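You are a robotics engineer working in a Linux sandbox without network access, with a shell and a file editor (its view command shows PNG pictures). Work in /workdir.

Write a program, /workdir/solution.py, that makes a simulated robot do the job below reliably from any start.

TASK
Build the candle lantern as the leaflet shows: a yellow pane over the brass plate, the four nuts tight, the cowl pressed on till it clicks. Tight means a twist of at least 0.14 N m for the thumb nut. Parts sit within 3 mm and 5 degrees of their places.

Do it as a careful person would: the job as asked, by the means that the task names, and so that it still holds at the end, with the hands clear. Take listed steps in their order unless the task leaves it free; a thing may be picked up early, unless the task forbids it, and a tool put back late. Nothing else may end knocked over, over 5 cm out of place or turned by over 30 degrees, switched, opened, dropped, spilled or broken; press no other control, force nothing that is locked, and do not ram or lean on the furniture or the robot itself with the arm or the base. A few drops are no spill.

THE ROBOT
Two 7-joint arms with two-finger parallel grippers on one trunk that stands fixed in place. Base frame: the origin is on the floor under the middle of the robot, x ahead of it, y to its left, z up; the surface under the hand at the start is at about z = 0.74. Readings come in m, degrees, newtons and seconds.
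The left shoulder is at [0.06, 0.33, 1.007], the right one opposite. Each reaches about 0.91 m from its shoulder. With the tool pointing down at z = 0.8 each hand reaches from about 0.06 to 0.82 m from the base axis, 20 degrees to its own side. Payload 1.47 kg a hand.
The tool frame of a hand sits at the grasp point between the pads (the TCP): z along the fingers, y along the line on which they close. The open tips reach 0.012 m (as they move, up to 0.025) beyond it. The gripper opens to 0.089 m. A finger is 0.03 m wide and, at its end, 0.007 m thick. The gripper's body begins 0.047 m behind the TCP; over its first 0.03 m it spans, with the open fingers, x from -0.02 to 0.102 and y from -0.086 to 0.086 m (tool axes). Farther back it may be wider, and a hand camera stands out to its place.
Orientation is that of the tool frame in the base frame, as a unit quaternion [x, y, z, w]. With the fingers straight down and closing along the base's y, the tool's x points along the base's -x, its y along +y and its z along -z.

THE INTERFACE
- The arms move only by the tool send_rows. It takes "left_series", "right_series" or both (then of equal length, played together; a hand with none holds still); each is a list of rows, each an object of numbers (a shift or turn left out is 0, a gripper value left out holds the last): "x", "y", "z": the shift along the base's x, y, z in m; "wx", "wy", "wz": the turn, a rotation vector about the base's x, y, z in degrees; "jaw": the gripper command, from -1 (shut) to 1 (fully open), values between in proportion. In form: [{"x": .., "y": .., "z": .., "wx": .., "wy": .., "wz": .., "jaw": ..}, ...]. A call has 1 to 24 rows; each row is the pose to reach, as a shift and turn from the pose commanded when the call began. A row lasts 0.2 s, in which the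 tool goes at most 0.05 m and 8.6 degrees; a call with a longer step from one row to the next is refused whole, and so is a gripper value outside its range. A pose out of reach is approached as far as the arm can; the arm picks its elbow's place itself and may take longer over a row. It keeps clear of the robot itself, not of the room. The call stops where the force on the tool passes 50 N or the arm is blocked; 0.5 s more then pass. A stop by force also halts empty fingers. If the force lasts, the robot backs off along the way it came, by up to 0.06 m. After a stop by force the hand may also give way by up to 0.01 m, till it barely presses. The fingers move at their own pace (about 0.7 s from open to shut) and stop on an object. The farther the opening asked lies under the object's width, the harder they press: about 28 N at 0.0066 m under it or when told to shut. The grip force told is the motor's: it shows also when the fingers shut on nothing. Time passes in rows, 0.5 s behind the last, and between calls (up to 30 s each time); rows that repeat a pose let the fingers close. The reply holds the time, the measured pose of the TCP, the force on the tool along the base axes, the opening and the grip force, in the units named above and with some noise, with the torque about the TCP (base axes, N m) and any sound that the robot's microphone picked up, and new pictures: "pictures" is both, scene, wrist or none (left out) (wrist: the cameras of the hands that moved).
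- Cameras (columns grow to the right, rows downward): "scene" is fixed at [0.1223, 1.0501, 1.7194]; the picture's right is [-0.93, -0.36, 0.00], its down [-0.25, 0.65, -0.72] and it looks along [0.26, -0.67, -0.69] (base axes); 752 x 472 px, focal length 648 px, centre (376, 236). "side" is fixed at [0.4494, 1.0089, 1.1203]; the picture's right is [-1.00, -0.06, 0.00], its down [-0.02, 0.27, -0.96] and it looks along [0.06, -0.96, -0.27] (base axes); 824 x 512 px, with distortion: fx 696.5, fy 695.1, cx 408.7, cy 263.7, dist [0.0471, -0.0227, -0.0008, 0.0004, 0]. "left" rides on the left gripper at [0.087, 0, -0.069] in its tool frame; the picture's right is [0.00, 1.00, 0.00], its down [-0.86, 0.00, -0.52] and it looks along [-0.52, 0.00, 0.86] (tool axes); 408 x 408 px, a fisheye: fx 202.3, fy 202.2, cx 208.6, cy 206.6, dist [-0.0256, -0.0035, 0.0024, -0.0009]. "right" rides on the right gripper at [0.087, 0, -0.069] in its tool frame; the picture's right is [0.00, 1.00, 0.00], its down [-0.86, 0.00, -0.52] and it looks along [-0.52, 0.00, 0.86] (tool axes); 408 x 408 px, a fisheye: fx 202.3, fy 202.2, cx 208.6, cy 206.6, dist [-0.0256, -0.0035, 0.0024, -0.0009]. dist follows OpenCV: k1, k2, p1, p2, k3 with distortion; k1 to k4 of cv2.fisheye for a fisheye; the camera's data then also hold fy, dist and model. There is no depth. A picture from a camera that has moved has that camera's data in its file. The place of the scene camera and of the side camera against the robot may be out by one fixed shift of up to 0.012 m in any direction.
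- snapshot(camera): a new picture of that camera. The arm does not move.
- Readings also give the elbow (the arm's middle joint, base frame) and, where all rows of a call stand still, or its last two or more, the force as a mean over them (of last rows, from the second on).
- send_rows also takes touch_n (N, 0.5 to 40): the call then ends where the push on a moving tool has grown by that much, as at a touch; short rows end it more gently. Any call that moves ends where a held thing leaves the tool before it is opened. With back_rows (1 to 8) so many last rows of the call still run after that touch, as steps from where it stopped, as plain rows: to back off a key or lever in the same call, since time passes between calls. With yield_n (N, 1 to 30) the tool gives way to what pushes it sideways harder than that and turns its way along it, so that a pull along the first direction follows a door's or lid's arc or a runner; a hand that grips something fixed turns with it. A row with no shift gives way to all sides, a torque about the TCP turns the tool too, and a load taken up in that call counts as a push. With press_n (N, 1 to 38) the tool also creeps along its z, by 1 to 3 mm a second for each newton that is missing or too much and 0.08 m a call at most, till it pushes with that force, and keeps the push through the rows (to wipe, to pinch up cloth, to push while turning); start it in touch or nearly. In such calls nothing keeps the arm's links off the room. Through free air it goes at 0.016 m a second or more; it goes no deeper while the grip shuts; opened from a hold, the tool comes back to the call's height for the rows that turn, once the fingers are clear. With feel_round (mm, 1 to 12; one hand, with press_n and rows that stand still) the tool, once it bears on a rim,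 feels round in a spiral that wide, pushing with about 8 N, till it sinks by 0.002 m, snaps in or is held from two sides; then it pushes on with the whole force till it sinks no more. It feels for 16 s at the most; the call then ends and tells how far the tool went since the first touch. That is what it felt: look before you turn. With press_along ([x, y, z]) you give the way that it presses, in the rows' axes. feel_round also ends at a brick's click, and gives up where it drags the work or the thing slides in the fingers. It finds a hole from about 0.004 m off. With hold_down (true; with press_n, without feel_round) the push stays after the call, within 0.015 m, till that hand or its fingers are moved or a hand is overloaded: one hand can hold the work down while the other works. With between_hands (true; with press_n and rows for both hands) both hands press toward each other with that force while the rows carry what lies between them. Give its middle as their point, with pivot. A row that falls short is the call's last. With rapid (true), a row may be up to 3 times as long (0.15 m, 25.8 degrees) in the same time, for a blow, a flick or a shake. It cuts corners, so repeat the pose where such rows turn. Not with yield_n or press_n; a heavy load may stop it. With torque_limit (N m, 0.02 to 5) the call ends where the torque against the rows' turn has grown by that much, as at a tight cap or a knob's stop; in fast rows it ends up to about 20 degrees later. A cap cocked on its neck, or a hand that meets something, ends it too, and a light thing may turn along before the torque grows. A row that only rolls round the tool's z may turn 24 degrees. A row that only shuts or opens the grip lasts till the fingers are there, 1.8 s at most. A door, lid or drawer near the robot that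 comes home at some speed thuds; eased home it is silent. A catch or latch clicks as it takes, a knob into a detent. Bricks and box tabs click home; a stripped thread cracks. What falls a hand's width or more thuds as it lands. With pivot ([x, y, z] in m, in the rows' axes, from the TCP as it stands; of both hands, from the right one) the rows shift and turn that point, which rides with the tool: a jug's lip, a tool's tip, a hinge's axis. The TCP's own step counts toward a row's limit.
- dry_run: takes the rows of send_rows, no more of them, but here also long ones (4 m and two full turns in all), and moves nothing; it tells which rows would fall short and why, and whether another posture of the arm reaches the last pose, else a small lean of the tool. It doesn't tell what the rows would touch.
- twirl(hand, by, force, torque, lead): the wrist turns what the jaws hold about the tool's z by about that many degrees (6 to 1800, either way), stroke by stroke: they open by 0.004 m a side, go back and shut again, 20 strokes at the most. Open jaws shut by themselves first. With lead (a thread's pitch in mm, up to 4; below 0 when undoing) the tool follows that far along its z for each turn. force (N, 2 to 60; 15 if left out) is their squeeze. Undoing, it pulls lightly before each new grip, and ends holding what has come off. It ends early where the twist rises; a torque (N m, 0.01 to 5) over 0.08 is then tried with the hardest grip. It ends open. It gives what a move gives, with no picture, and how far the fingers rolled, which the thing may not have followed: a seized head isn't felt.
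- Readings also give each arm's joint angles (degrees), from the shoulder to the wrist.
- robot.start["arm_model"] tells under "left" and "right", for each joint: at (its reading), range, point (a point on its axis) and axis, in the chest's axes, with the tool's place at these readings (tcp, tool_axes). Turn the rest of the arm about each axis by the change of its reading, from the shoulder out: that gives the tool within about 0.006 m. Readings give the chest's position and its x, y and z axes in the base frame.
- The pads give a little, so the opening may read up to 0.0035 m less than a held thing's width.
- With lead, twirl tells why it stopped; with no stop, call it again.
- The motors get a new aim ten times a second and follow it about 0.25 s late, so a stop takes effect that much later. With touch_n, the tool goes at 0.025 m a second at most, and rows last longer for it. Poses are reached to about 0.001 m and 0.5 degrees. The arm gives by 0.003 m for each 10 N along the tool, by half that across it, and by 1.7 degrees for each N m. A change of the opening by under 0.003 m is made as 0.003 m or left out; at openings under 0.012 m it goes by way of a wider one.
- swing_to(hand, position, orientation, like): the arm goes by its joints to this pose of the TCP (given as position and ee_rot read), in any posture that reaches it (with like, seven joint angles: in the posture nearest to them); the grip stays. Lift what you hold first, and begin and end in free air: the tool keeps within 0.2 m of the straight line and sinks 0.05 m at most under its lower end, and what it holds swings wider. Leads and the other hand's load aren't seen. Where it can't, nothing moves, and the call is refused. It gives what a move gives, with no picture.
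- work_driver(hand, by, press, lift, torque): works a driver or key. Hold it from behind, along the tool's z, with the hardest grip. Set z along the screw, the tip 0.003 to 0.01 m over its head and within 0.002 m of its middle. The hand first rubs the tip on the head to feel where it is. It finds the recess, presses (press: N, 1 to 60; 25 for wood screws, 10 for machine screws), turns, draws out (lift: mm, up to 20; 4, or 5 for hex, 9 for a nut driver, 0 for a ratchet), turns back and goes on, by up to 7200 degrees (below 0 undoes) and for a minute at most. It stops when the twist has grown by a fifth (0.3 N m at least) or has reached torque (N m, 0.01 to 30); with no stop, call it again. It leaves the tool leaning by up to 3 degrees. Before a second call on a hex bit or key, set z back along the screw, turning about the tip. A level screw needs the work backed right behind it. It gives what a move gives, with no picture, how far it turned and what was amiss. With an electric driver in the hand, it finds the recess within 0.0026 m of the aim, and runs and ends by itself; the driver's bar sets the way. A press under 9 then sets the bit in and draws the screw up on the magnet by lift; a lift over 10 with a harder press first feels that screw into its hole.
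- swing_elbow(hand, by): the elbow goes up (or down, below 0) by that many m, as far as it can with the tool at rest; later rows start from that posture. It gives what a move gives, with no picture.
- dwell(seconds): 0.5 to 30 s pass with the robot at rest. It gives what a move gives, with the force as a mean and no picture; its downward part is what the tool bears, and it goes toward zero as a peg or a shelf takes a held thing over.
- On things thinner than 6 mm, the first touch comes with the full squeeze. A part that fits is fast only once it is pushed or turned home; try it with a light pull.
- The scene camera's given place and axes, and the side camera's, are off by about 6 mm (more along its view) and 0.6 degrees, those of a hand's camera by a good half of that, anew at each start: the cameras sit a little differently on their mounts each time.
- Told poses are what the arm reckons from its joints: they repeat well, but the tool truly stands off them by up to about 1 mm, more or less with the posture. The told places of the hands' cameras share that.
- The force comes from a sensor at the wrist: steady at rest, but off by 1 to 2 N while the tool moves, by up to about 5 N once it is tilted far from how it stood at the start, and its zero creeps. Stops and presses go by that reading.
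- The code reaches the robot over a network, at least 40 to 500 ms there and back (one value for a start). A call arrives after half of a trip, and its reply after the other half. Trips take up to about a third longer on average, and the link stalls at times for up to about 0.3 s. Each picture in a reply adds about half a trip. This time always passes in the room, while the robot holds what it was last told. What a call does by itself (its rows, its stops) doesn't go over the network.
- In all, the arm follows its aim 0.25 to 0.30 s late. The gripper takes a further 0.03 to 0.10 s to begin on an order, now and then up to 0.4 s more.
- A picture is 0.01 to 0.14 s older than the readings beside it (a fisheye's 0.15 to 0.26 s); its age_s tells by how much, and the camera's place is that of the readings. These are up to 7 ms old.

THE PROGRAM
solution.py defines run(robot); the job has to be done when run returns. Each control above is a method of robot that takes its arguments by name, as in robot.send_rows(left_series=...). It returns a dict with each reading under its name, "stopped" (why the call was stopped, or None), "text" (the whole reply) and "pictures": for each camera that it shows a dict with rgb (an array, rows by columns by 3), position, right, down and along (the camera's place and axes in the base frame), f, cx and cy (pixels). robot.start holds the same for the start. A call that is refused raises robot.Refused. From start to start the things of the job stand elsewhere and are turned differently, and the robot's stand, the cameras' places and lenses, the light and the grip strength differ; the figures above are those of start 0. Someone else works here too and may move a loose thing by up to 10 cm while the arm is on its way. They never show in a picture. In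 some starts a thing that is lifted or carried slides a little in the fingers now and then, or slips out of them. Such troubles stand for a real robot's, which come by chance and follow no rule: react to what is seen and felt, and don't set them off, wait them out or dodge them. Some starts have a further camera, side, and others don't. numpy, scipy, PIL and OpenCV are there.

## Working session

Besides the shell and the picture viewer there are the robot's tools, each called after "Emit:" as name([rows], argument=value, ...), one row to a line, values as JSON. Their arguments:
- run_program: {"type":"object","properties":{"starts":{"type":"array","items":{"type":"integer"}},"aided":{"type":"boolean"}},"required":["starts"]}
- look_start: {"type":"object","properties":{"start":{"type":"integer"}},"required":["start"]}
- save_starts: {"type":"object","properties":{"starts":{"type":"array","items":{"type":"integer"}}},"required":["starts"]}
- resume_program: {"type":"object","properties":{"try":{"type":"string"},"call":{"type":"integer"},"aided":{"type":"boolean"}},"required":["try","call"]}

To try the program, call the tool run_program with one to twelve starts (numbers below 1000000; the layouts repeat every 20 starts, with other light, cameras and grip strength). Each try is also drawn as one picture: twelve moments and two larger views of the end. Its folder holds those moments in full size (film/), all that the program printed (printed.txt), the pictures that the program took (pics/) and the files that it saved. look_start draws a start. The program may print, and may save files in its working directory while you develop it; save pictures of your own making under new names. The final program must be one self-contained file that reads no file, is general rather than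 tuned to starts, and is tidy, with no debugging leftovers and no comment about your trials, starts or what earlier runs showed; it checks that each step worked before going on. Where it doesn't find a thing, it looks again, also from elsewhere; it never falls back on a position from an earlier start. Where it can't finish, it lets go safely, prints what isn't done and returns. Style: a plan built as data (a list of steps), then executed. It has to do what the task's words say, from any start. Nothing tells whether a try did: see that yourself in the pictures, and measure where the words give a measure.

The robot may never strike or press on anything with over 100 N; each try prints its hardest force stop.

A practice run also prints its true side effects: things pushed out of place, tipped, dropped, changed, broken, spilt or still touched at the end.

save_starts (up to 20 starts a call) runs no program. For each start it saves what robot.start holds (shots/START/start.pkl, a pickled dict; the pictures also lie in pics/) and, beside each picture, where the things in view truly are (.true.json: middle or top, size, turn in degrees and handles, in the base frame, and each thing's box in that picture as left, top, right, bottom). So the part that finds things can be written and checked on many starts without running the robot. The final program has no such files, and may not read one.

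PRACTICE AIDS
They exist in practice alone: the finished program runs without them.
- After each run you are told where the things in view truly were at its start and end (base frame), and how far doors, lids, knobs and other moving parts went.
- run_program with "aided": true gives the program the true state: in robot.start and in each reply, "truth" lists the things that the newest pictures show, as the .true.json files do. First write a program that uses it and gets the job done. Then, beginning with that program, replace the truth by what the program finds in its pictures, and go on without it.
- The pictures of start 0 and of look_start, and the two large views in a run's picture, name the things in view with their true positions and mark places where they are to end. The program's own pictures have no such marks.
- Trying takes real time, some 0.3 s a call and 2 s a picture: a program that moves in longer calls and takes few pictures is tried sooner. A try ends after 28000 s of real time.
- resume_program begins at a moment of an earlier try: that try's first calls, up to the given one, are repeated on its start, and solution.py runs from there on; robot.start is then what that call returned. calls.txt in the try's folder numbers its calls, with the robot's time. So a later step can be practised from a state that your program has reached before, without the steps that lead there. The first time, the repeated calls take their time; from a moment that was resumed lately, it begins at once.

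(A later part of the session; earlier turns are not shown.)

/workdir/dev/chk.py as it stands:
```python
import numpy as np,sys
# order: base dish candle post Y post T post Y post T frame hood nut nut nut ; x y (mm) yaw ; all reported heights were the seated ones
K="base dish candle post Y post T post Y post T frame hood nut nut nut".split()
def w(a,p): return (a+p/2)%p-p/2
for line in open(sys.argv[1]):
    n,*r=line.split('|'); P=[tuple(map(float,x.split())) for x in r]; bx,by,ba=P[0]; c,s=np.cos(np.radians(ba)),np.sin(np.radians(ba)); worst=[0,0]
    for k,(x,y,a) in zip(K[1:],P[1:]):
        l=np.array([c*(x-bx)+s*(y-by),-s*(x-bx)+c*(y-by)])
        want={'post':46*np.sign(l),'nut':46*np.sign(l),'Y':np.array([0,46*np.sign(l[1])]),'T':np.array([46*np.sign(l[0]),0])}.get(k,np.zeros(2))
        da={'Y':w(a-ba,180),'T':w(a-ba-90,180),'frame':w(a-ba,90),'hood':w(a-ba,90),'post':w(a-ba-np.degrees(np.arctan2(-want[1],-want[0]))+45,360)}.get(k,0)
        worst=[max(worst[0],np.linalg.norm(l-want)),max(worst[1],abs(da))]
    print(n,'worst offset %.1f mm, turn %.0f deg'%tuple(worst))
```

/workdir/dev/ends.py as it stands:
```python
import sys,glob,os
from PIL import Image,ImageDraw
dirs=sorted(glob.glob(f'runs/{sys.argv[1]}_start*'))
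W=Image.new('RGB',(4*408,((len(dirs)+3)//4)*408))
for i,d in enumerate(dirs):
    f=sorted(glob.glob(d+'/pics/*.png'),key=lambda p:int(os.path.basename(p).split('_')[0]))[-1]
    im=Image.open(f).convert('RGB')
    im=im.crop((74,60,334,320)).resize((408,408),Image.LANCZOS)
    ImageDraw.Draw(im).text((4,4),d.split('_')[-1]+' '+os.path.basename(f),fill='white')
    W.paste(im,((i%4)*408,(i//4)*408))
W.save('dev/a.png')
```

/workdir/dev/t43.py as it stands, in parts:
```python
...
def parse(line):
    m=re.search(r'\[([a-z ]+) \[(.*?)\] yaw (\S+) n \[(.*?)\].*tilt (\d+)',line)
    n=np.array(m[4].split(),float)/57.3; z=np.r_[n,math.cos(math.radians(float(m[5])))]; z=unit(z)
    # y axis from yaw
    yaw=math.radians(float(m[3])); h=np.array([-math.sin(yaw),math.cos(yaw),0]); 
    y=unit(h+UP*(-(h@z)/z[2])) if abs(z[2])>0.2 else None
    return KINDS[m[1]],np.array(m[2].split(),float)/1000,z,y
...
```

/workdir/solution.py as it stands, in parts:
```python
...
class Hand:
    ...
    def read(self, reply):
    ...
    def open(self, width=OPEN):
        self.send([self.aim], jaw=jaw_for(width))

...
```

Emit:
run_program(starts=[522,523,524,525,526,529,530,531,541,544])

```text
start 522: the program ran to its end; ended at 1794 s after 841 calls; force stops 0; side effects: none; picture: runs/040_start522/film.png
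truly, at the start (base frame, m): lantern base middle [0.457, 0.171, 0.802], turned 81.0 degrees; candle dish middle [0.316, 0.041, 0.748], turned -37.0 degrees; stub candle middle [0.433, -0.208, 0.762], turned 33.0 degrees; grooved post middle [0.288, 0.472, 0.795], turned -80.0 degrees; yellow pane middle [0.47, 0.319, 0.791], turned -53.0 degrees; grooved post middle [0.297, 0.422, 0.795], turned 100.0 degrees; teal pane middle [0.498, 0.34, 0.791], turned -53.0 degrees; grooved post middle [0.306, 0.373, 0.795], turned 10.0 degrees; yellow pane middle [0.554, 0.382, 0.791], turned -53.0 degrees; grooved post middle [0.315, 0.324, 0.795], turned -80.0 degrees; teal pane middle [0.526, 0.361, 0.791], turned -53.0 degrees; top frame middle [0.474, -0.03, 0.745], turned 10.0 degrees; copper hood middle [0.33, -0.319, 0.765], turned -51.0 degrees; thumb nut middle [0.28, -0.02, 0.747], turned -104.0 degrees; thumb nut middle [0.338, -0.142, 0.747], turned -121.0 degrees; thumb nut middle [0.64, -0.146, 0.747], turned 141.0 degrees
truly, at the end (base frame, m): lantern base middle [0.46, 0.166, 0.802], turned 74.0 degrees; candle dish middle [0.459, 0.166, 0.761], turned -51.0 degrees; stub candle middle [0.459, 0.166, 0.779], turned 137.0 degrees; grooved post middle [0.492, 0.11, 0.798], turned 74.0 degrees; yellow pane middle [0.503, 0.153, 0.799], turned -106.0 degrees; grooved post middle [0.517, 0.198, 0.798], turned 164.0 degrees; teal pane middle [0.472, 0.211, 0.799], turned -16.0 degrees; grooved post middle [0.428, 0.223, 0.798], turned -106.0 degrees; yellow pane middle [0.415, 0.179, 0.799], turned -106.0 degrees; grooved post middle [0.403, 0.135, 0.798], turned -15.0 degrees; teal pane middle [0.446, 0.122, 0.799], turned -16.0 degrees; top frame middle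 [0.46, 0.166, 0.848], turned 74.0 degrees; copper hood middle [0.46, 0.166, 0.871], turned -16.0 degrees; thumb nut middle [0.403, 0.135, 0.86], turned -143.0 degrees; thumb nut middle [0.428, 0.223, 0.86], turned -117.0 degrees; thumb nut middle [0.516, 0.198, 0.86], turned -174.0 degrees

start 523: the program ran to its end; ended at 1541 s after 842 calls; force stops 0; side effects: none; picture: runs/040_start523/film.png
truly, at the start (base frame, m): lantern base middle [0.595, 0.031, 0.802], turned 121.0 degrees; candle dish middle [0.368, -0.044, 0.748], turned 125.0 degrees; stub candle middle [0.431, -0.122, 0.762], turned -28.0 degrees; grooved post middle [0.366, 0.27, 0.795], turned -76.0 degrees; yellow pane middle [0.482, 0.219, 0.791], turned -101.0 degrees; grooved post middle [0.379, 0.221, 0.795], turned 104.0 degrees; teal pane middle [0.516, 0.212, 0.791], turned -101.0 degrees; grooved post middle [0.391, 0.173, 0.795], turned 14.0 degrees; yellow pane middle [0.585, 0.198, 0.791], turned -101.0 degrees; grooved post middle [0.403, 0.124, 0.795], turned -76.0 degrees; teal pane middle [0.55, 0.205, 0.791], turned -101.0 degrees; top frame middle [0.55, -0.235, 0.745], turned -78.0 degrees; copper hood middle [0.345, -0.371, 0.765], turned -43.0 degrees; thumb nut middle [0.327, 0.023, 0.747], turned 42.0 degrees; thumb nut middle [0.366, -0.242, 0.747], turned -111.0 degrees; thumb nut middle [0.597, -0.108, 0.747], turned 150.0 degrees
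truly, at the end (base frame, m): lantern base middle [0.599, 0.03, 0.802], turned 119.0 degrees; candle dish middle [0.598, 0.03, 0.761], turned 124.0 degrees; stub candle middle [0.599, 0.03, 0.779], turned -28.0 degrees; grooved post middle [0.661, 0.013, 0.798], turned 119.0 degrees; yellow pane middle [0.559, 0.008, 0.799], turned -61.0 degrees; grooved post middle [0.581, -0.033, 0.798], turned 30.0 degrees; teal pane middle [0.576, 0.071, 0.799], turned 29.0 degrees; grooved post middle [0.536, 0.048, 0.798], turned -60.0 degrees; yellow pane middle [0.639, 0.052, 0.799], turned -61.0 degrees; grooved post middle [0.617, 0.093, 0.798], turned -151.0 degrees; teal pane middle [0.621, -0.011, 0.799], turned 30.0 degrees; top frame middle [0.598, 0.03, 0.848], turned -60.0 degrees; copper hood middle [0.598, 0.03, 0.871], turned 30.0 degrees; thumb nut middle [0.661, 0.012, 0.86], turned 42.0 degrees; thumb nut middle [0.581, -0.032, 0.86], turned -142.0 degrees; thumb nut middle [0.617, 0.093, 0.86], turned 179.0 degrees

start 524: the program ran to its end; ended at 1859 s after 981 calls; force stops 0; side effects: none; picture: runs/040_start524/film.png
truly, at the start (base frame, m): lantern base middle [0.688, 0.046, 0.802], turned 143.0 degrees; candle dish middle [0.362, 0.12, 0.748], turned -169.0 degrees; stub candle middle [0.453, 0.102, 0.762], turned -23.0 degrees; grooved post middle [0.429, 0.365, 0.795], turned -90.0 degrees; yellow pane middle [0.502, 0.258, 0.791], turned -107.0 degrees; grooved post middle [0.429, 0.315, 0.795], turned 90.0 degrees; teal pane middle [0.536, 0.248, 0.791], turned -107.0 degrees; grooved post middle [0.429, 0.265, 0.795], turned 0.0 degrees; yellow pane middle [0.603, 0.227, 0.791], turned -107.0 degrees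; grooved post middle [0.429, 0.215, 0.795], turned -90.0 degrees; teal pane middle [0.569, 0.237, 0.791], turned -107.0 degrees; top frame middle [0.571, -0.132, 0.745], turned -100.0 degrees; copper hood middle [0.507, -0.395, 0.765], turned -89.0 degrees; thumb nut middle [0.388, -0.012, 0.747], turned -54.0 degrees; thumb nut middle [0.758, -0.272, 0.747], turned 152.0 degrees; thumb nut middle [0.486, -0.022, 0.747], turned 97.0 degrees
truly, at the end (base frame, m): lantern base middle [0.611, 0.084, 0.802], turned 140.0 degrees; candle dish middle [0.611, 0.083, 0.761], turned 153.0 degrees; stub candle middle [0.612, 0.083, 0.779], turned -3.0 degrees; grooved post middle [0.676, 0.09, 0.798], turned 140.0 degrees; yellow pane middle [0.64, 0.12, 0.799], turned 140.0 degrees; grooved post middle [0.617, 0.019, 0.798], turned 51.0 degrees; teal pane middle [0.647, 0.055, 0.799], turned -130.0 degrees; grooved post middle [0.605, 0.149, 0.798], turned -130.0 degrees; yellow pane middle [0.582, 0.049, 0.799], turned 140.0 degrees; grooved post middle [0.547, 0.078, 0.798], turned -40.0 degrees; teal pane middle [0.576, 0.114, 0.799], turned -129.0 degrees; top frame middle [0.612, 0.085, 0.848], turned -40.0 degrees; copper hood middle [0.612, 0.086, 0.871], turned 50.0 degrees; thumb nut middle [0.676, 0.09, 0.86], turned -63.0 degrees; thumb nut middle [0.617, 0.02, 0.86], turned 167.0 degrees; thumb nut middle [0.546, 0.078, 0.86], turned 146.0 degrees
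Trouble in step 'the hood into the frame': the hood slipped out of the fingers.

start 525: the program ran to its end; ended at 1566 s after 844 calls; force stops 0; side effects: none; picture: runs/040_start525/film.png
truly, at the start (base frame, m): lantern base middle [0.477, 0.109, 0.802], turned 80.0 degrees; candle dish middle [0.303, -0.055, 0.748], turned -92.0 degrees; stub candle middle [0.598, -0.167, 0.762], turned 113.0 degrees; grooved post middle [0.356, 0.265, 0.795], turned -93.0 degrees; yellow pane middle [0.486, 0.277, 0.791], turned -76.0 degrees; grooved post middle [0.354, 0.215, 0.795], turned 87.0 degrees; teal pane middle [0.52, 0.285, 0.791], turned -76.0 degrees; grooved post middle [0.352, 0.165, 0.795], turned -3.0 degrees; yellow pane middle [0.588, 0.302, 0.791], turned -76.0 degrees; grooved post middle [0.349, 0.115, 0.795], turned -93.0 degrees; teal pane middle [0.554, 0.294, 0.791], turned -76.0 degrees; top frame middle [0.472, -0.08, 0.745], turned 57.0 degrees; copper hood middle [0.308, -0.176, 0.765], turned 79.0 degrees; thumb nut middle [0.573, -0.261, 0.747], turned -136.0 degrees; thumb nut middle [0.294, -0.305, 0.747], turned 45.0 degrees; thumb nut middle [0.309, 0.017, 0.747], turned -173.0 degrees
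truly, at the end (base frame, m): lantern base middle [0.478, 0.112, 0.802], turned 78.0 degrees; candle dish middle [0.478, 0.112, 0.761], turned -42.0 degrees; stub candle middle [0.478, 0.112, 0.779], turned 133.0 degrees; grooved post middle [0.533, 0.147, 0.798], turned 168.0 degrees; yellow pane middle [0.434, 0.12, 0.799], turned -102.0 degrees; grooved post middle [0.424, 0.075, 0.798], turned -12.0 degrees; teal pane middle [0.488, 0.157, 0.799], turned -12.0 degrees; grooved post middle [0.515, 0.057, 0.798], turned 79.0 degrees; yellow pane middle [0.524, 0.102, 0.799], turned -102.0 degrees; grooved post middle [0.443, 0.166, 0.798], turned -102.0 degrees; teal pane middle [0.47, 0.066, 0.799], turned -11.0 degrees; top frame middle [0.479, 0.111, 0.848], turned 78.0 degrees; copper hood middle [0.478, 0.111, 0.871], turned 78.0 degrees; thumb nut middle [0.424, 0.076, 0.86], turned 170.0 degrees; thumb nut middle [0.443, 0.166, 0.86], turned 40.0 degrees; thumb nut middle [0.514, 0.057, 0.86], turned 114.0 degrees
Trouble in step 'nut 1 onto its rod': the nut is not where it was.

start 526: the program ran to its end; ended at 1715 s after 812 calls; force stops 0; side effects: none; picture: runs/040_start526/film.png
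truly, at the start (base frame, m): lantern base middle [0.585, 0.052, 0.802], turned -160.0 degrees; candle dish middle [0.343, -0.144, 0.748], turned -105.0 degrees; stub candle middle [0.638, -0.219, 0.762], turned -20.0 degrees; grooved post middle [0.378, 0.34, 0.795], turned -90.0 degrees; yellow pane middle [0.471, 0.204, 0.791], turned -68.0 degrees; grooved post middle [0.379, 0.29, 0.795], turned 90.0 degrees; teal pane middle [0.503, 0.217, 0.791], turned -68.0 degrees; grooved post middle [0.379, 0.24, 0.795], turned 0.0 degrees; yellow pane middle [0.568, 0.243, 0.791], turned -68.0 degrees; grooved post middle [0.379, 0.19, 0.795], turned -90.0 degrees; teal pane middle [0.535, 0.23, 0.791], turned -68.0 degrees; top frame middle [0.465, -0.126, 0.745], turned -19.0 degrees; copper hood middle [0.489, -0.333, 0.765], turned -176.0 degrees; thumb nut middle [0.71, -0.018, 0.747], turned 139.0 degrees; thumb nut middle [0.409, -0.302, 0.747], turned -48.0 degrees; thumb nut middle [0.333, -0.058, 0.747], turned -174.0 degrees
truly, at the end (base frame, m): lantern base middle [0.586, 0.053, 0.802], turned -161.0 degrees; candle dish middle [0.585, 0.053, 0.761], turned -56.0 degrees; stub candle middle [0.585, 0.052, 0.779], turned -1.0 degrees; grooved post middle [0.527, 0.082, 0.798], turned -71.0 degrees; yellow pane middle [0.601, 0.009, 0.799], turned 18.0 degrees; grooved post middle [0.615, 0.111, 0.798], turned -162.0 degrees; teal pane middle [0.63, 0.067, 0.799], turned -71.0 degrees; grooved post middle [0.645, 0.024, 0.798], turned 109.0 degrees; yellow pane middle [0.571, 0.097, 0.799], turned 18.0 degrees; grooved post middle [0.557, -0.006, 0.798], turned 19.0 degrees; teal pane middle [0.542, 0.038, 0.799], turned -71.0 degrees; top frame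 middle [0.586, 0.053, 0.848], turned 19.0 degrees; copper hood middle [0.587, 0.054, 0.871], turned -161.0 degrees; thumb nut middle [0.644, 0.024, 0.86], turned 67.0 degrees; thumb nut middle [0.557, -0.006, 0.86], turned -28.0 degrees; thumb nut middle [0.615, 0.111, 0.86], turned 174.0 degrees

start 529: the program ran to its end; ended at 2047 s after 886 calls; force stops 0; side effects: none; picture: runs/040_start529/film.png
truly, at the start (base frame, m): lantern base middle [0.557, 0.219, 0.802], turned 3.0 degrees; candle dish middle [0.569, 0.027, 0.748], turned -52.0 degrees; stub candle middle [0.285, -0.063, 0.762], turned -163.0 degrees; grooved post middle [0.423, 0.415, 0.795], turned -96.0 degrees; yellow pane middle [0.498, 0.383, 0.791], turned -105.0 degrees; grooved post middle [0.418, 0.365, 0.795], turned 84.0 degrees; teal pane middle [0.531, 0.374, 0.791], turned -105.0 degrees; grooved post middle [0.413, 0.315, 0.795], turned -6.0 degrees; yellow pane middle [0.599, 0.356, 0.791], turned -105.0 degrees; grooved post middle [0.408, 0.265, 0.795], turned -96.0 degrees; teal pane middle [0.565, 0.365, 0.791], turned -105.0 degrees; top frame middle [0.424, 0.008, 0.745], turned 48.0 degrees; copper hood middle [0.412, -0.152, 0.765], turned -56.0 degrees; thumb nut middle [0.431, 0.199, 0.747], turned -47.0 degrees; thumb nut middle [0.315, 0.187, 0.747], turned 117.0 degrees; thumb nut middle [0.328, -0.19, 0.747], turned -91.0 degrees
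truly, at the end (base frame, m): lantern base middle [0.56, 0.216, 0.802], turned -3.0 degrees; candle dish middle [0.56, 0.215, 0.761], turned -60.0 degrees; stub candle middle [0.559, 0.214, 0.779], turned -105.0 degrees; grooved post middle [0.609, 0.259, 0.798], turned 177.0 degrees; yellow pane middle [0.557, 0.17, 0.799], turned 176.0 degrees; grooved post middle [0.512, 0.172, 0.798], turned -4.0 degrees; teal pane middle [0.606, 0.212, 0.799], turned 87.0 degrees; grooved post middle [0.517, 0.264, 0.798], turned -92.0 degrees; yellow pane middle [0.563, 0.262, 0.799], turned 176.0 degrees; grooved post middle [0.603, 0.167, 0.798], turned 87.0 degrees; teal pane middle [0.515, 0.218, 0.799], turned 87.0 degrees; top frame middle [0.56, 0.216, 0.848], turned 87.0 degrees; copper hood middle [0.559, 0.216, 0.871], turned -3.0 degrees; thumb nut middle [0.517, 0.264, 0.86], turned 62.0 degrees; thumb nut middle [0.609, 0.259, 0.86], turned 125.0 degrees; thumb nut middle [0.512, 0.172, 0.86], turned -43.0 degrees
Trouble in step 'the frame over the rods': the frame slipped out of the fingers.
Trouble in step 'the frame over the rods': the frame is not where it was.

start 530: the program ran to its end; ended at 1776 s after 918 calls; force stops 0; side effects: none; picture: runs/040_start530/film.png
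truly, at the start (base frame, m): lantern base middle [0.66, 0.191, 0.802], turned -163.0 degrees; candle dish middle [0.474, 0.222, 0.748], turned -92.0 degrees; stub candle middle [0.499, -0.085, 0.762], turned -5.0 degrees; grooved post middle [0.38, 0.53, 0.795], turned -74.0 degrees; yellow pane middle [0.524, 0.37, 0.791], turned -96.0 degrees; grooved post middle [0.394, 0.482, 0.795], turned 106.0 degrees; teal pane middle [0.559, 0.366, 0.791], turned -96.0 degrees; grooved post middle [0.408, 0.434, 0.795], turned 16.0 degrees; yellow pane middle [0.628, 0.358, 0.791], turned -96.0 degrees; grooved post middle [0.422, 0.386, 0.795], turned -74.0 degrees; teal pane middle [0.594, 0.362, 0.791], turned -96.0 degrees; top frame middle [0.655, -0.183, 0.745], turned 145.0 degrees; copper hood middle [0.611, -0.039, 0.765], turned -11.0 degrees; thumb nut middle [0.515, 0.023, 0.747], turned 72.0 degrees; thumb nut middle [0.469, 0.099, 0.747], turned -46.0 degrees; thumb nut middle [0.609, 0.067, 0.747], turned -35.0 degrees
truly, at the end (base frame, m): lantern base middle [0.628, 0.191, 0.802], turned -166.0 degrees; candle dish middle [0.629, 0.19, 0.761], turned -92.0 degrees; stub candle middle [0.629, 0.191, 0.779], turned 39.0 degrees; grooved post middle [0.662, 0.246, 0.798], turned -167.0 degrees; yellow pane middle [0.639, 0.146, 0.799], turned -166.0 degrees; grooved post middle [0.573, 0.224, 0.798], turned -76.0 degrees; teal pane middle [0.584, 0.179, 0.799], turned 103.0 degrees; grooved post middle [0.684, 0.157, 0.798], turned 105.0 degrees; yellow pane middle [0.617, 0.235, 0.799], turned -166.0 degrees; grooved post middle [0.594, 0.135, 0.798], turned 14.0 degrees; teal pane middle [0.673, 0.201, 0.799], turned 103.0 degrees; top frame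 middle [0.628, 0.19, 0.848], turned 104.0 degrees; copper hood middle [0.628, 0.191, 0.871], turned 14.0 degrees; thumb nut middle [0.595, 0.135, 0.86], turned 22.0 degrees; thumb nut middle [0.662, 0.247, 0.86], turned -70.0 degrees; thumb nut middle [0.684, 0.158, 0.86], turned -52.0 degrees
Trouble in step 'the dish into the recess': the dish is not where it was.
Trouble in step 'nut 3 onto its rod': the nut slipped out of the fingers.

start 531: the program ran to its end; ended at 1647 s after 880 calls; force stops 0; side effects: none; picture: runs/040_start531/film.png
truly, at the start (base frame, m): lantern base middle [0.586, 0.219, 0.802], turned 173.0 degrees; candle dish middle [0.288, 0.143, 0.748], turned -20.0 degrees; stub candle middle [0.356, 0.205, 0.762], turned 11.0 degrees; grooved post middle [0.312, 0.464, 0.795], turned -89.0 degrees; yellow pane middle [0.417, 0.379, 0.791], turned -68.0 degrees; grooved post middle [0.313, 0.414, 0.795], turned 91.0 degrees; teal pane middle [0.449, 0.392, 0.791], turned -68.0 degrees; grooved post middle [0.314, 0.364, 0.795], turned 1.0 degrees; yellow pane middle [0.514, 0.419, 0.791], turned -68.0 degrees; grooved post middle [0.316, 0.314, 0.795], turned -89.0 degrees; teal pane middle [0.482, 0.406, 0.791], turned -68.0 degrees; top frame middle [0.527, -0.146, 0.745], turned 166.0 degrees; copper hood middle [0.596, -0.332, 0.765], turned -49.0 degrees; thumb nut middle [0.343, -0.274, 0.747], turned -142.0 degrees; thumb nut middle [0.308, 0.07, 0.747], turned 42.0 degrees; thumb nut middle [0.344, -0.112, 0.747], turned 49.0 degrees
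truly, at the end (base frame, m): lantern base middle [0.591, 0.214, 0.802], turned 172.0 degrees; candle dish middle [0.59, 0.213, 0.761], turned 61.0 degrees; stub candle middle [0.59, 0.213, 0.779], turned -8.0 degrees; grooved post middle [0.643, 0.253, 0.798], turned 172.0 degrees; yellow pane middle [0.584, 0.169, 0.799], turned -9.0 degrees; grooved post middle [0.539, 0.176, 0.798], turned -7.0 degrees; teal pane middle [0.637, 0.207, 0.799], turned -98.0 degrees; grooved post middle [0.552, 0.267, 0.798], turned -99.0 degrees; yellow pane middle [0.597, 0.26, 0.799], turned -8.0 degrees; grooved post middle [0.63, 0.162, 0.798], turned 82.0 degrees; teal pane middle [0.545, 0.221, 0.799], turned -98.0 degrees; top frame middle [0.591, 0.215, 0.848], turned 172.0 degrees; copper hood middle [0.591, 0.214, 0.871], turned -8.0 degrees; thumb nut middle [0.552, 0.267, 0.86], turned -123.0 degrees; thumb nut middle [0.538, 0.176, 0.86], turned 33.0 degrees; thumb nut middle [0.643, 0.253, 0.86], turned 71.0 degrees
Trouble in step 'the candle into the dish': the candle is not where it was.
Trouble in step 'the hood into the frame': the hood slipped out of the fingers.

start 541: the program ran to its end; ended at 1708 s after 908 calls; force stops 0; side effects: none; picture: runs/040_start541/film.png
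truly, at the start (base frame, m): lantern base middle [0.718, 0.059, 0.802], turned -64.0 degrees; candle dish middle [0.495, 0.025, 0.748], turned 112.0 degrees; stub candle middle [0.672, -0.319, 0.762], turned -106.0 degrees; grooved post middle [0.472, 0.363, 0.795], turned -79.0 degrees; yellow pane middle [0.604, 0.236, 0.791], turned -103.0 degrees; grooved post middle [0.482, 0.314, 0.795], turned 101.0 degrees; teal pane middle [0.638, 0.227, 0.791], turned -103.0 degrees; grooved post middle [0.492, 0.265, 0.795], turned 11.0 degrees; yellow pane middle [0.706, 0.211, 0.791], turned -103.0 degrees; grooved post middle [0.502, 0.216, 0.795], turned -79.0 degrees; teal pane middle [0.672, 0.219, 0.791], turned -103.0 degrees; top frame middle [0.665, -0.138, 0.745], turned -67.0 degrees; copper hood middle [0.487, -0.335, 0.765], turned -110.0 degrees; thumb nut middle [0.474, -0.204, 0.747], turned -60.0 degrees; thumb nut middle [0.534, -0.122, 0.747], turned 23.0 degrees; thumb nut middle [0.428, 0.153, 0.747], turned -54.0 degrees
truly, at the end (base frame, m): lantern base middle [0.601, 0.092, 0.802], turned -71.0 degrees; candle dish middle [0.601, 0.091, 0.761], turned 12.0 degrees; stub candle middle [0.601, 0.091, 0.779], turned -76.0 degrees; grooved post middle [0.542, 0.12, 0.798], turned -71.0 degrees; yellow pane middle [0.644, 0.107, 0.799], turned 110.0 degrees; grooved post middle [0.66, 0.063, 0.798], turned 109.0 degrees; teal pane middle [0.585, 0.135, 0.799], turned -161.0 degrees; grooved post middle [0.572, 0.033, 0.798], turned 19.0 degrees; yellow pane middle [0.557, 0.076, 0.799], turned 109.0 degrees; grooved post middle [0.629, 0.15, 0.798], turned -160.0 degrees; teal pane middle [0.616, 0.048, 0.799], turned -161.0 degrees; top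 frame middle [0.601, 0.092, 0.848], turned 20.0 degrees; copper hood middle [0.601, 0.092, 0.871], turned -70.0 degrees; thumb nut middle [0.542, 0.12, 0.86], turned -62.0 degrees; thumb nut middle [0.659, 0.064, 0.86], turned 14.0 degrees; thumb nut middle [0.572, 0.034, 0.86], turned -39.0 degrees
Trouble in step 'the candle into the dish': the candle is not where it was.

start 544: the program ran to its end; ended at 1946 s after 907 calls; force stops 0; side effects: none; picture: runs/040_start544/film.png
truly, at the start (base frame, m): lantern base middle [0.688, 0.046, 0.802], turned 143.0 degrees; candle dish middle [0.362, 0.12, 0.748], turned -169.0 degrees; stub candle middle [0.453, 0.102, 0.762], turned -23.0 degrees; grooved post middle [0.429, 0.365, 0.795], turned -90.0 degrees; yellow pane middle [0.502, 0.258, 0.791], turned -107.0 degrees; grooved post middle [0.429, 0.315, 0.795], turned 90.0 degrees; teal pane middle [0.536, 0.248, 0.791], turned -107.0 degrees; grooved post middle [0.429, 0.265, 0.795], turned 0.0 degrees; yellow pane middle [0.603, 0.227, 0.791], turned -107.0 degrees; grooved post middle [0.429, 0.215, 0.795], turned -90.0 degrees; teal pane middle [0.569, 0.237, 0.791], turned -107.0 degrees; top frame middle [0.571, -0.132, 0.745], turned -100.0 degrees; copper hood middle [0.507, -0.395, 0.765], turned -89.0 degrees; thumb nut middle [0.388, -0.012, 0.747], turned -54.0 degrees; thumb nut middle [0.758, -0.272, 0.747], turned 152.0 degrees; thumb nut middle [0.486, -0.022, 0.747], turned 97.0 degrees
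truly, at the end (base frame, m): lantern base middle [0.611, 0.075, 0.802], turned 143.0 degrees; candle dish middle [0.611, 0.074, 0.761], turned 154.0 degrees; stub candle middle [0.611, 0.074, 0.779], turned 0.0 degrees; grooved post middle [0.676, 0.083, 0.798], turned 142.0 degrees; yellow pane middle [0.64, 0.111, 0.799], turned 142.0 degrees; grooved post middle [0.547, 0.067, 0.798], turned -38.0 degrees; teal pane middle [0.648, 0.047, 0.799], turned -128.0 degrees; grooved post middle [0.62, 0.01, 0.798], turned 54.0 degrees; yellow pane middle [0.583, 0.038, 0.799], turned 142.0 degrees; grooved post middle [0.603, 0.139, 0.798], turned -127.0 degrees; teal pane middle [0.575, 0.103, 0.799], turned -128.0 degrees; top frame middle [0.612, 0.075, 0.848], turned -38.0 degrees; copper hood middle [0.612, 0.074, 0.871], turned -38.0 degrees; thumb nut middle [0.676, 0.083, 0.86], turned -60.0 degrees; thumb nut middle [0.62, 0.01, 0.86], turned 149.0 degrees; thumb nut middle [0.547, 0.066, 0.86], turned 149.0 degrees
```

```bash
cd /workdir; cat > /tmp/e040.txt <<'E'
522|460 166 74|459 166 0|459 166 0|492 110 74|503 153 -106|517 198 164|472 211 -16|428 223 -106|415 179 -106|403 135 -15|446 122 -16|460 166 74|460 166 -16|403 135 0|428 223 0|516 198 0
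523|599 30 119|598 30 0|599 30 0|661 13 119|559 8 -61|581 -33 30|576 71 29|536 48 -60|639 52 -61|617 93 -151|621 -11 30|598 30 -60|598 30 30|661 12 0|581 -32 0|617 93 0
524|611 84 140|611 83 0|612 83 0|676 90 140|640 120 140|617 19 51|647 55 -130|605 149 -130|582 49 140|547 78 -40|576 114 -129|612 85 -40|612 86 50|676 90 0|617 20 0|546 78 0
525|478 112 78|478 112 0|478 112 0|533 147 168|434 120 -102|424 75 -12|488 157 -12|515 57 79|524 102 -102|443 166 -102|470 66 -11|479 111 78|478 111 78|424 76 0|443 166 0|514 57 0
526|586 53 -161|585 53 0|585 52 0|527 82 -71|601 9 18|615 111 -162|630 67 -71|645 24 109|571 97 18|557 -6 19|542 38 -71|586 53 19|587 54 -161|644 24 0|557 -6 0|615 111 0
529|560 216 -3|560 215 0|559 214 0|609 259 177|557 170 176|512 172 -4|606 212 87|517 264 -92|563 262 176|603 167 87|515 218 87|560 216 87|559 216 -3|517 264 0|609 259 0|512 172 0
530|628 191 -166|629 190 0|629 191 0|662 246 -167|639 146 -166|573 224 -76|584 179 103|684 157 105|617 235 -166|594 135 14|673 201 103|628 190 104|628 191 14|595 135 0|662 247 0|684 158 0
531|591 214 172|590 213 0|590 213 0|643 253 172|584 169 -9|539 176 -7|637 207 -98|552 267 -99|597 260 -8|630 162 82|545 221 -98|591 215 172|591 214 -8|552 267 0|538 176 0|643 253 0
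541|601 92 -71|601 91 0|601 91 0|542 120 -71|644 107 110|660 63 109|585 135 -161|572 33 19|557 76 109|629 150 -160|616 48 -161|601 92 20|601 92 -70|542 120 0|659 64 0|572 34 0
544|611 75 143|611 74 0|611 74 0|676 83 142|640 111 142|547 67 -38|648 47 -128|620 10 54|583 38 142|603 139 -127|575 103 -128|612 75 -38|612 74 -38|676 83 0|620 10 0|547 66 0
E
python dev/chk.py /tmp/e040.txt; python dev/ends.py 040
for d in runs/039_* runs/040_*; do cmp $d/solution.py solution.py; done; echo same-file check done
echo slips $(cat runs/039_*/printed.txt runs/040_*/printed.txt | grep -c slipped) in $(grep -l slipped runs/039_*/printed.txt runs/040_*/printed.txt | wc -l) tries
echo not-where $(cat runs/039_*/printed.txt runs/040_*/printed.txt | grep -c "not where") in $(grep -l "not where" runs/039_*/printed.txt runs/040_*/printed.txt | wc -l) tries
echo other: $(cat runs/039_*/printed.txt runs/040_*/printed.txt | grep -v "slipped\|not where" | grep -c .)
python -c "import ast;ast.parse(open('solution.py').read())" && grep -cE "dbg|# dev|pickle|truth" solution.py
```

```text
522 worst offset 1.3 mm, turn 1 deg
523 worst offset 1.1 mm, turn 1 deg
524 worst offset 2.2 mm, turn 1 deg
525 worst offset 1.9 mm, turn 1 deg
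526 worst offset 1.4 mm, turn 1 deg
529 worst offset 2.2 mm, turn 1 deg
530 worst offset 1.4 mm, turn 1 deg
531 worst offset 1.6 mm, turn 1 deg
541 worst offset 1.1 mm, turn 1 deg
544 worst offset 1.5 mm, turn 1 deg
same-file check done
slips 10 in 7 tries
not-where 11 in 10 tries
other: 0
0
```

View /workdir/dev/a.png

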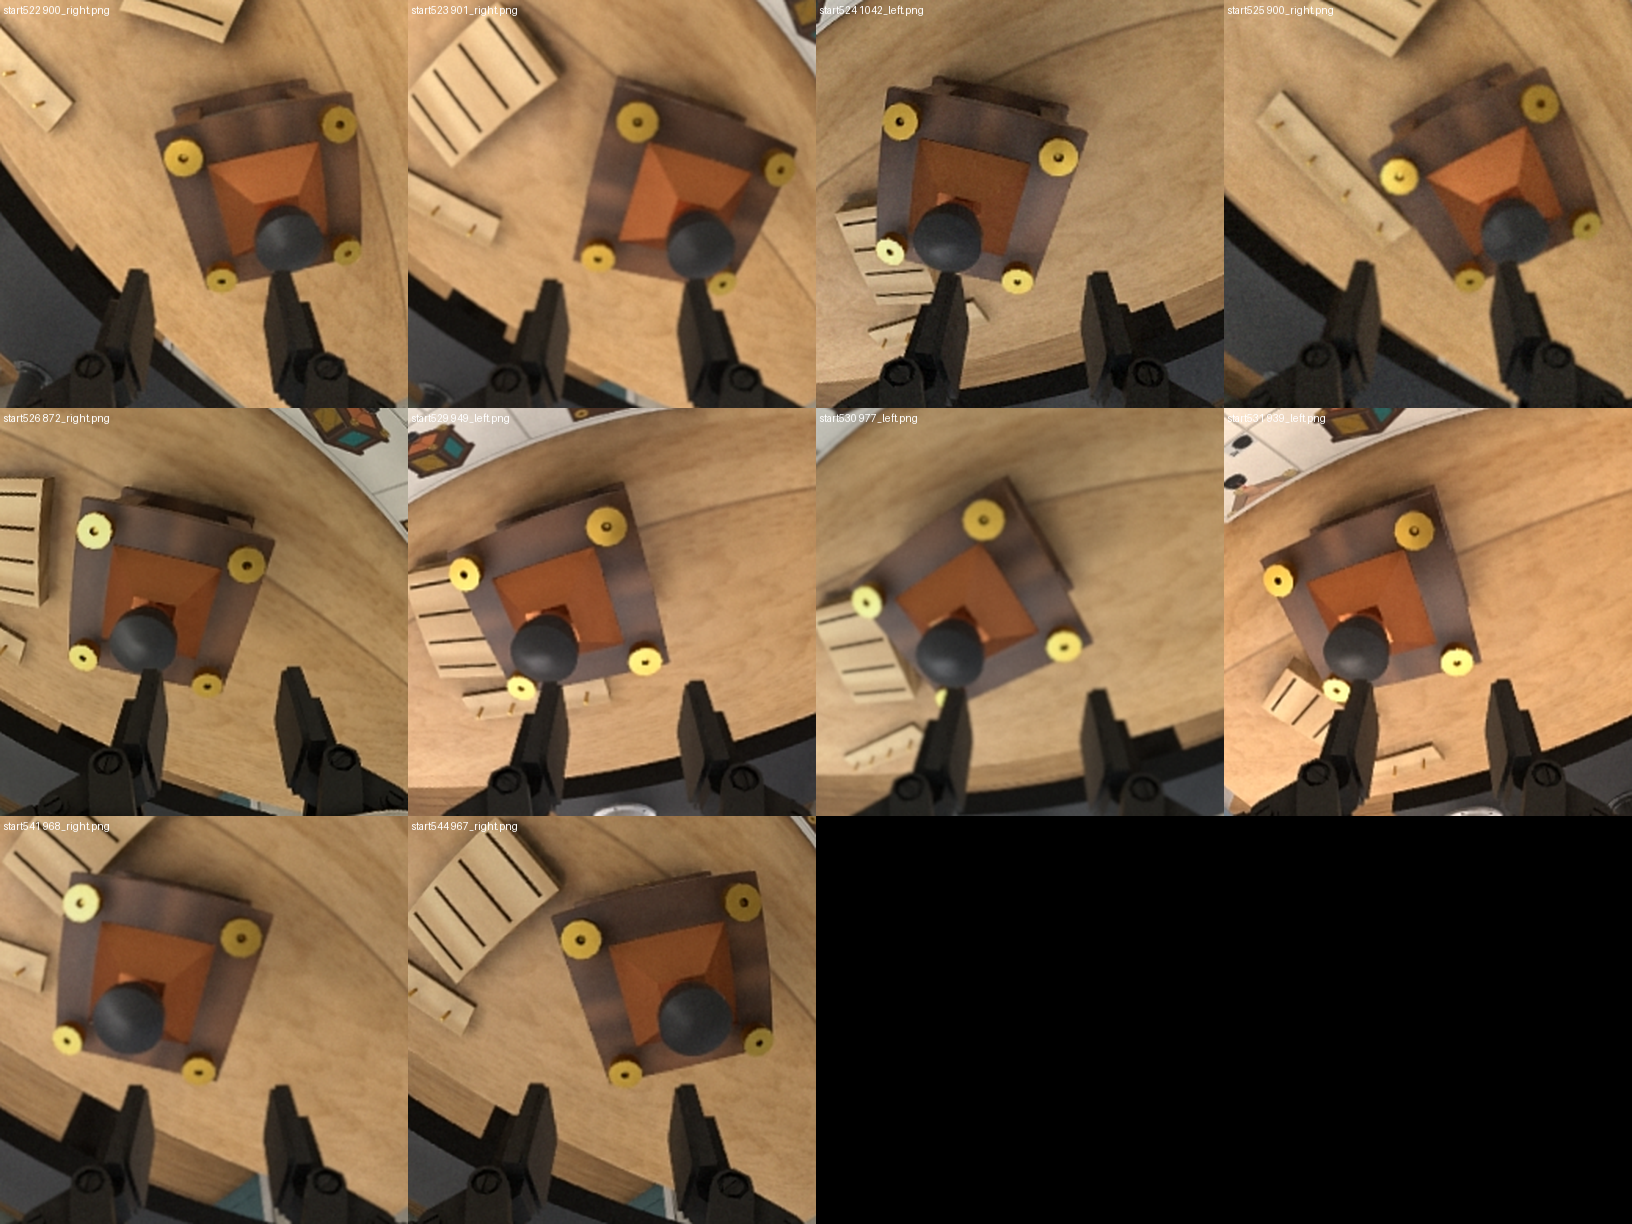

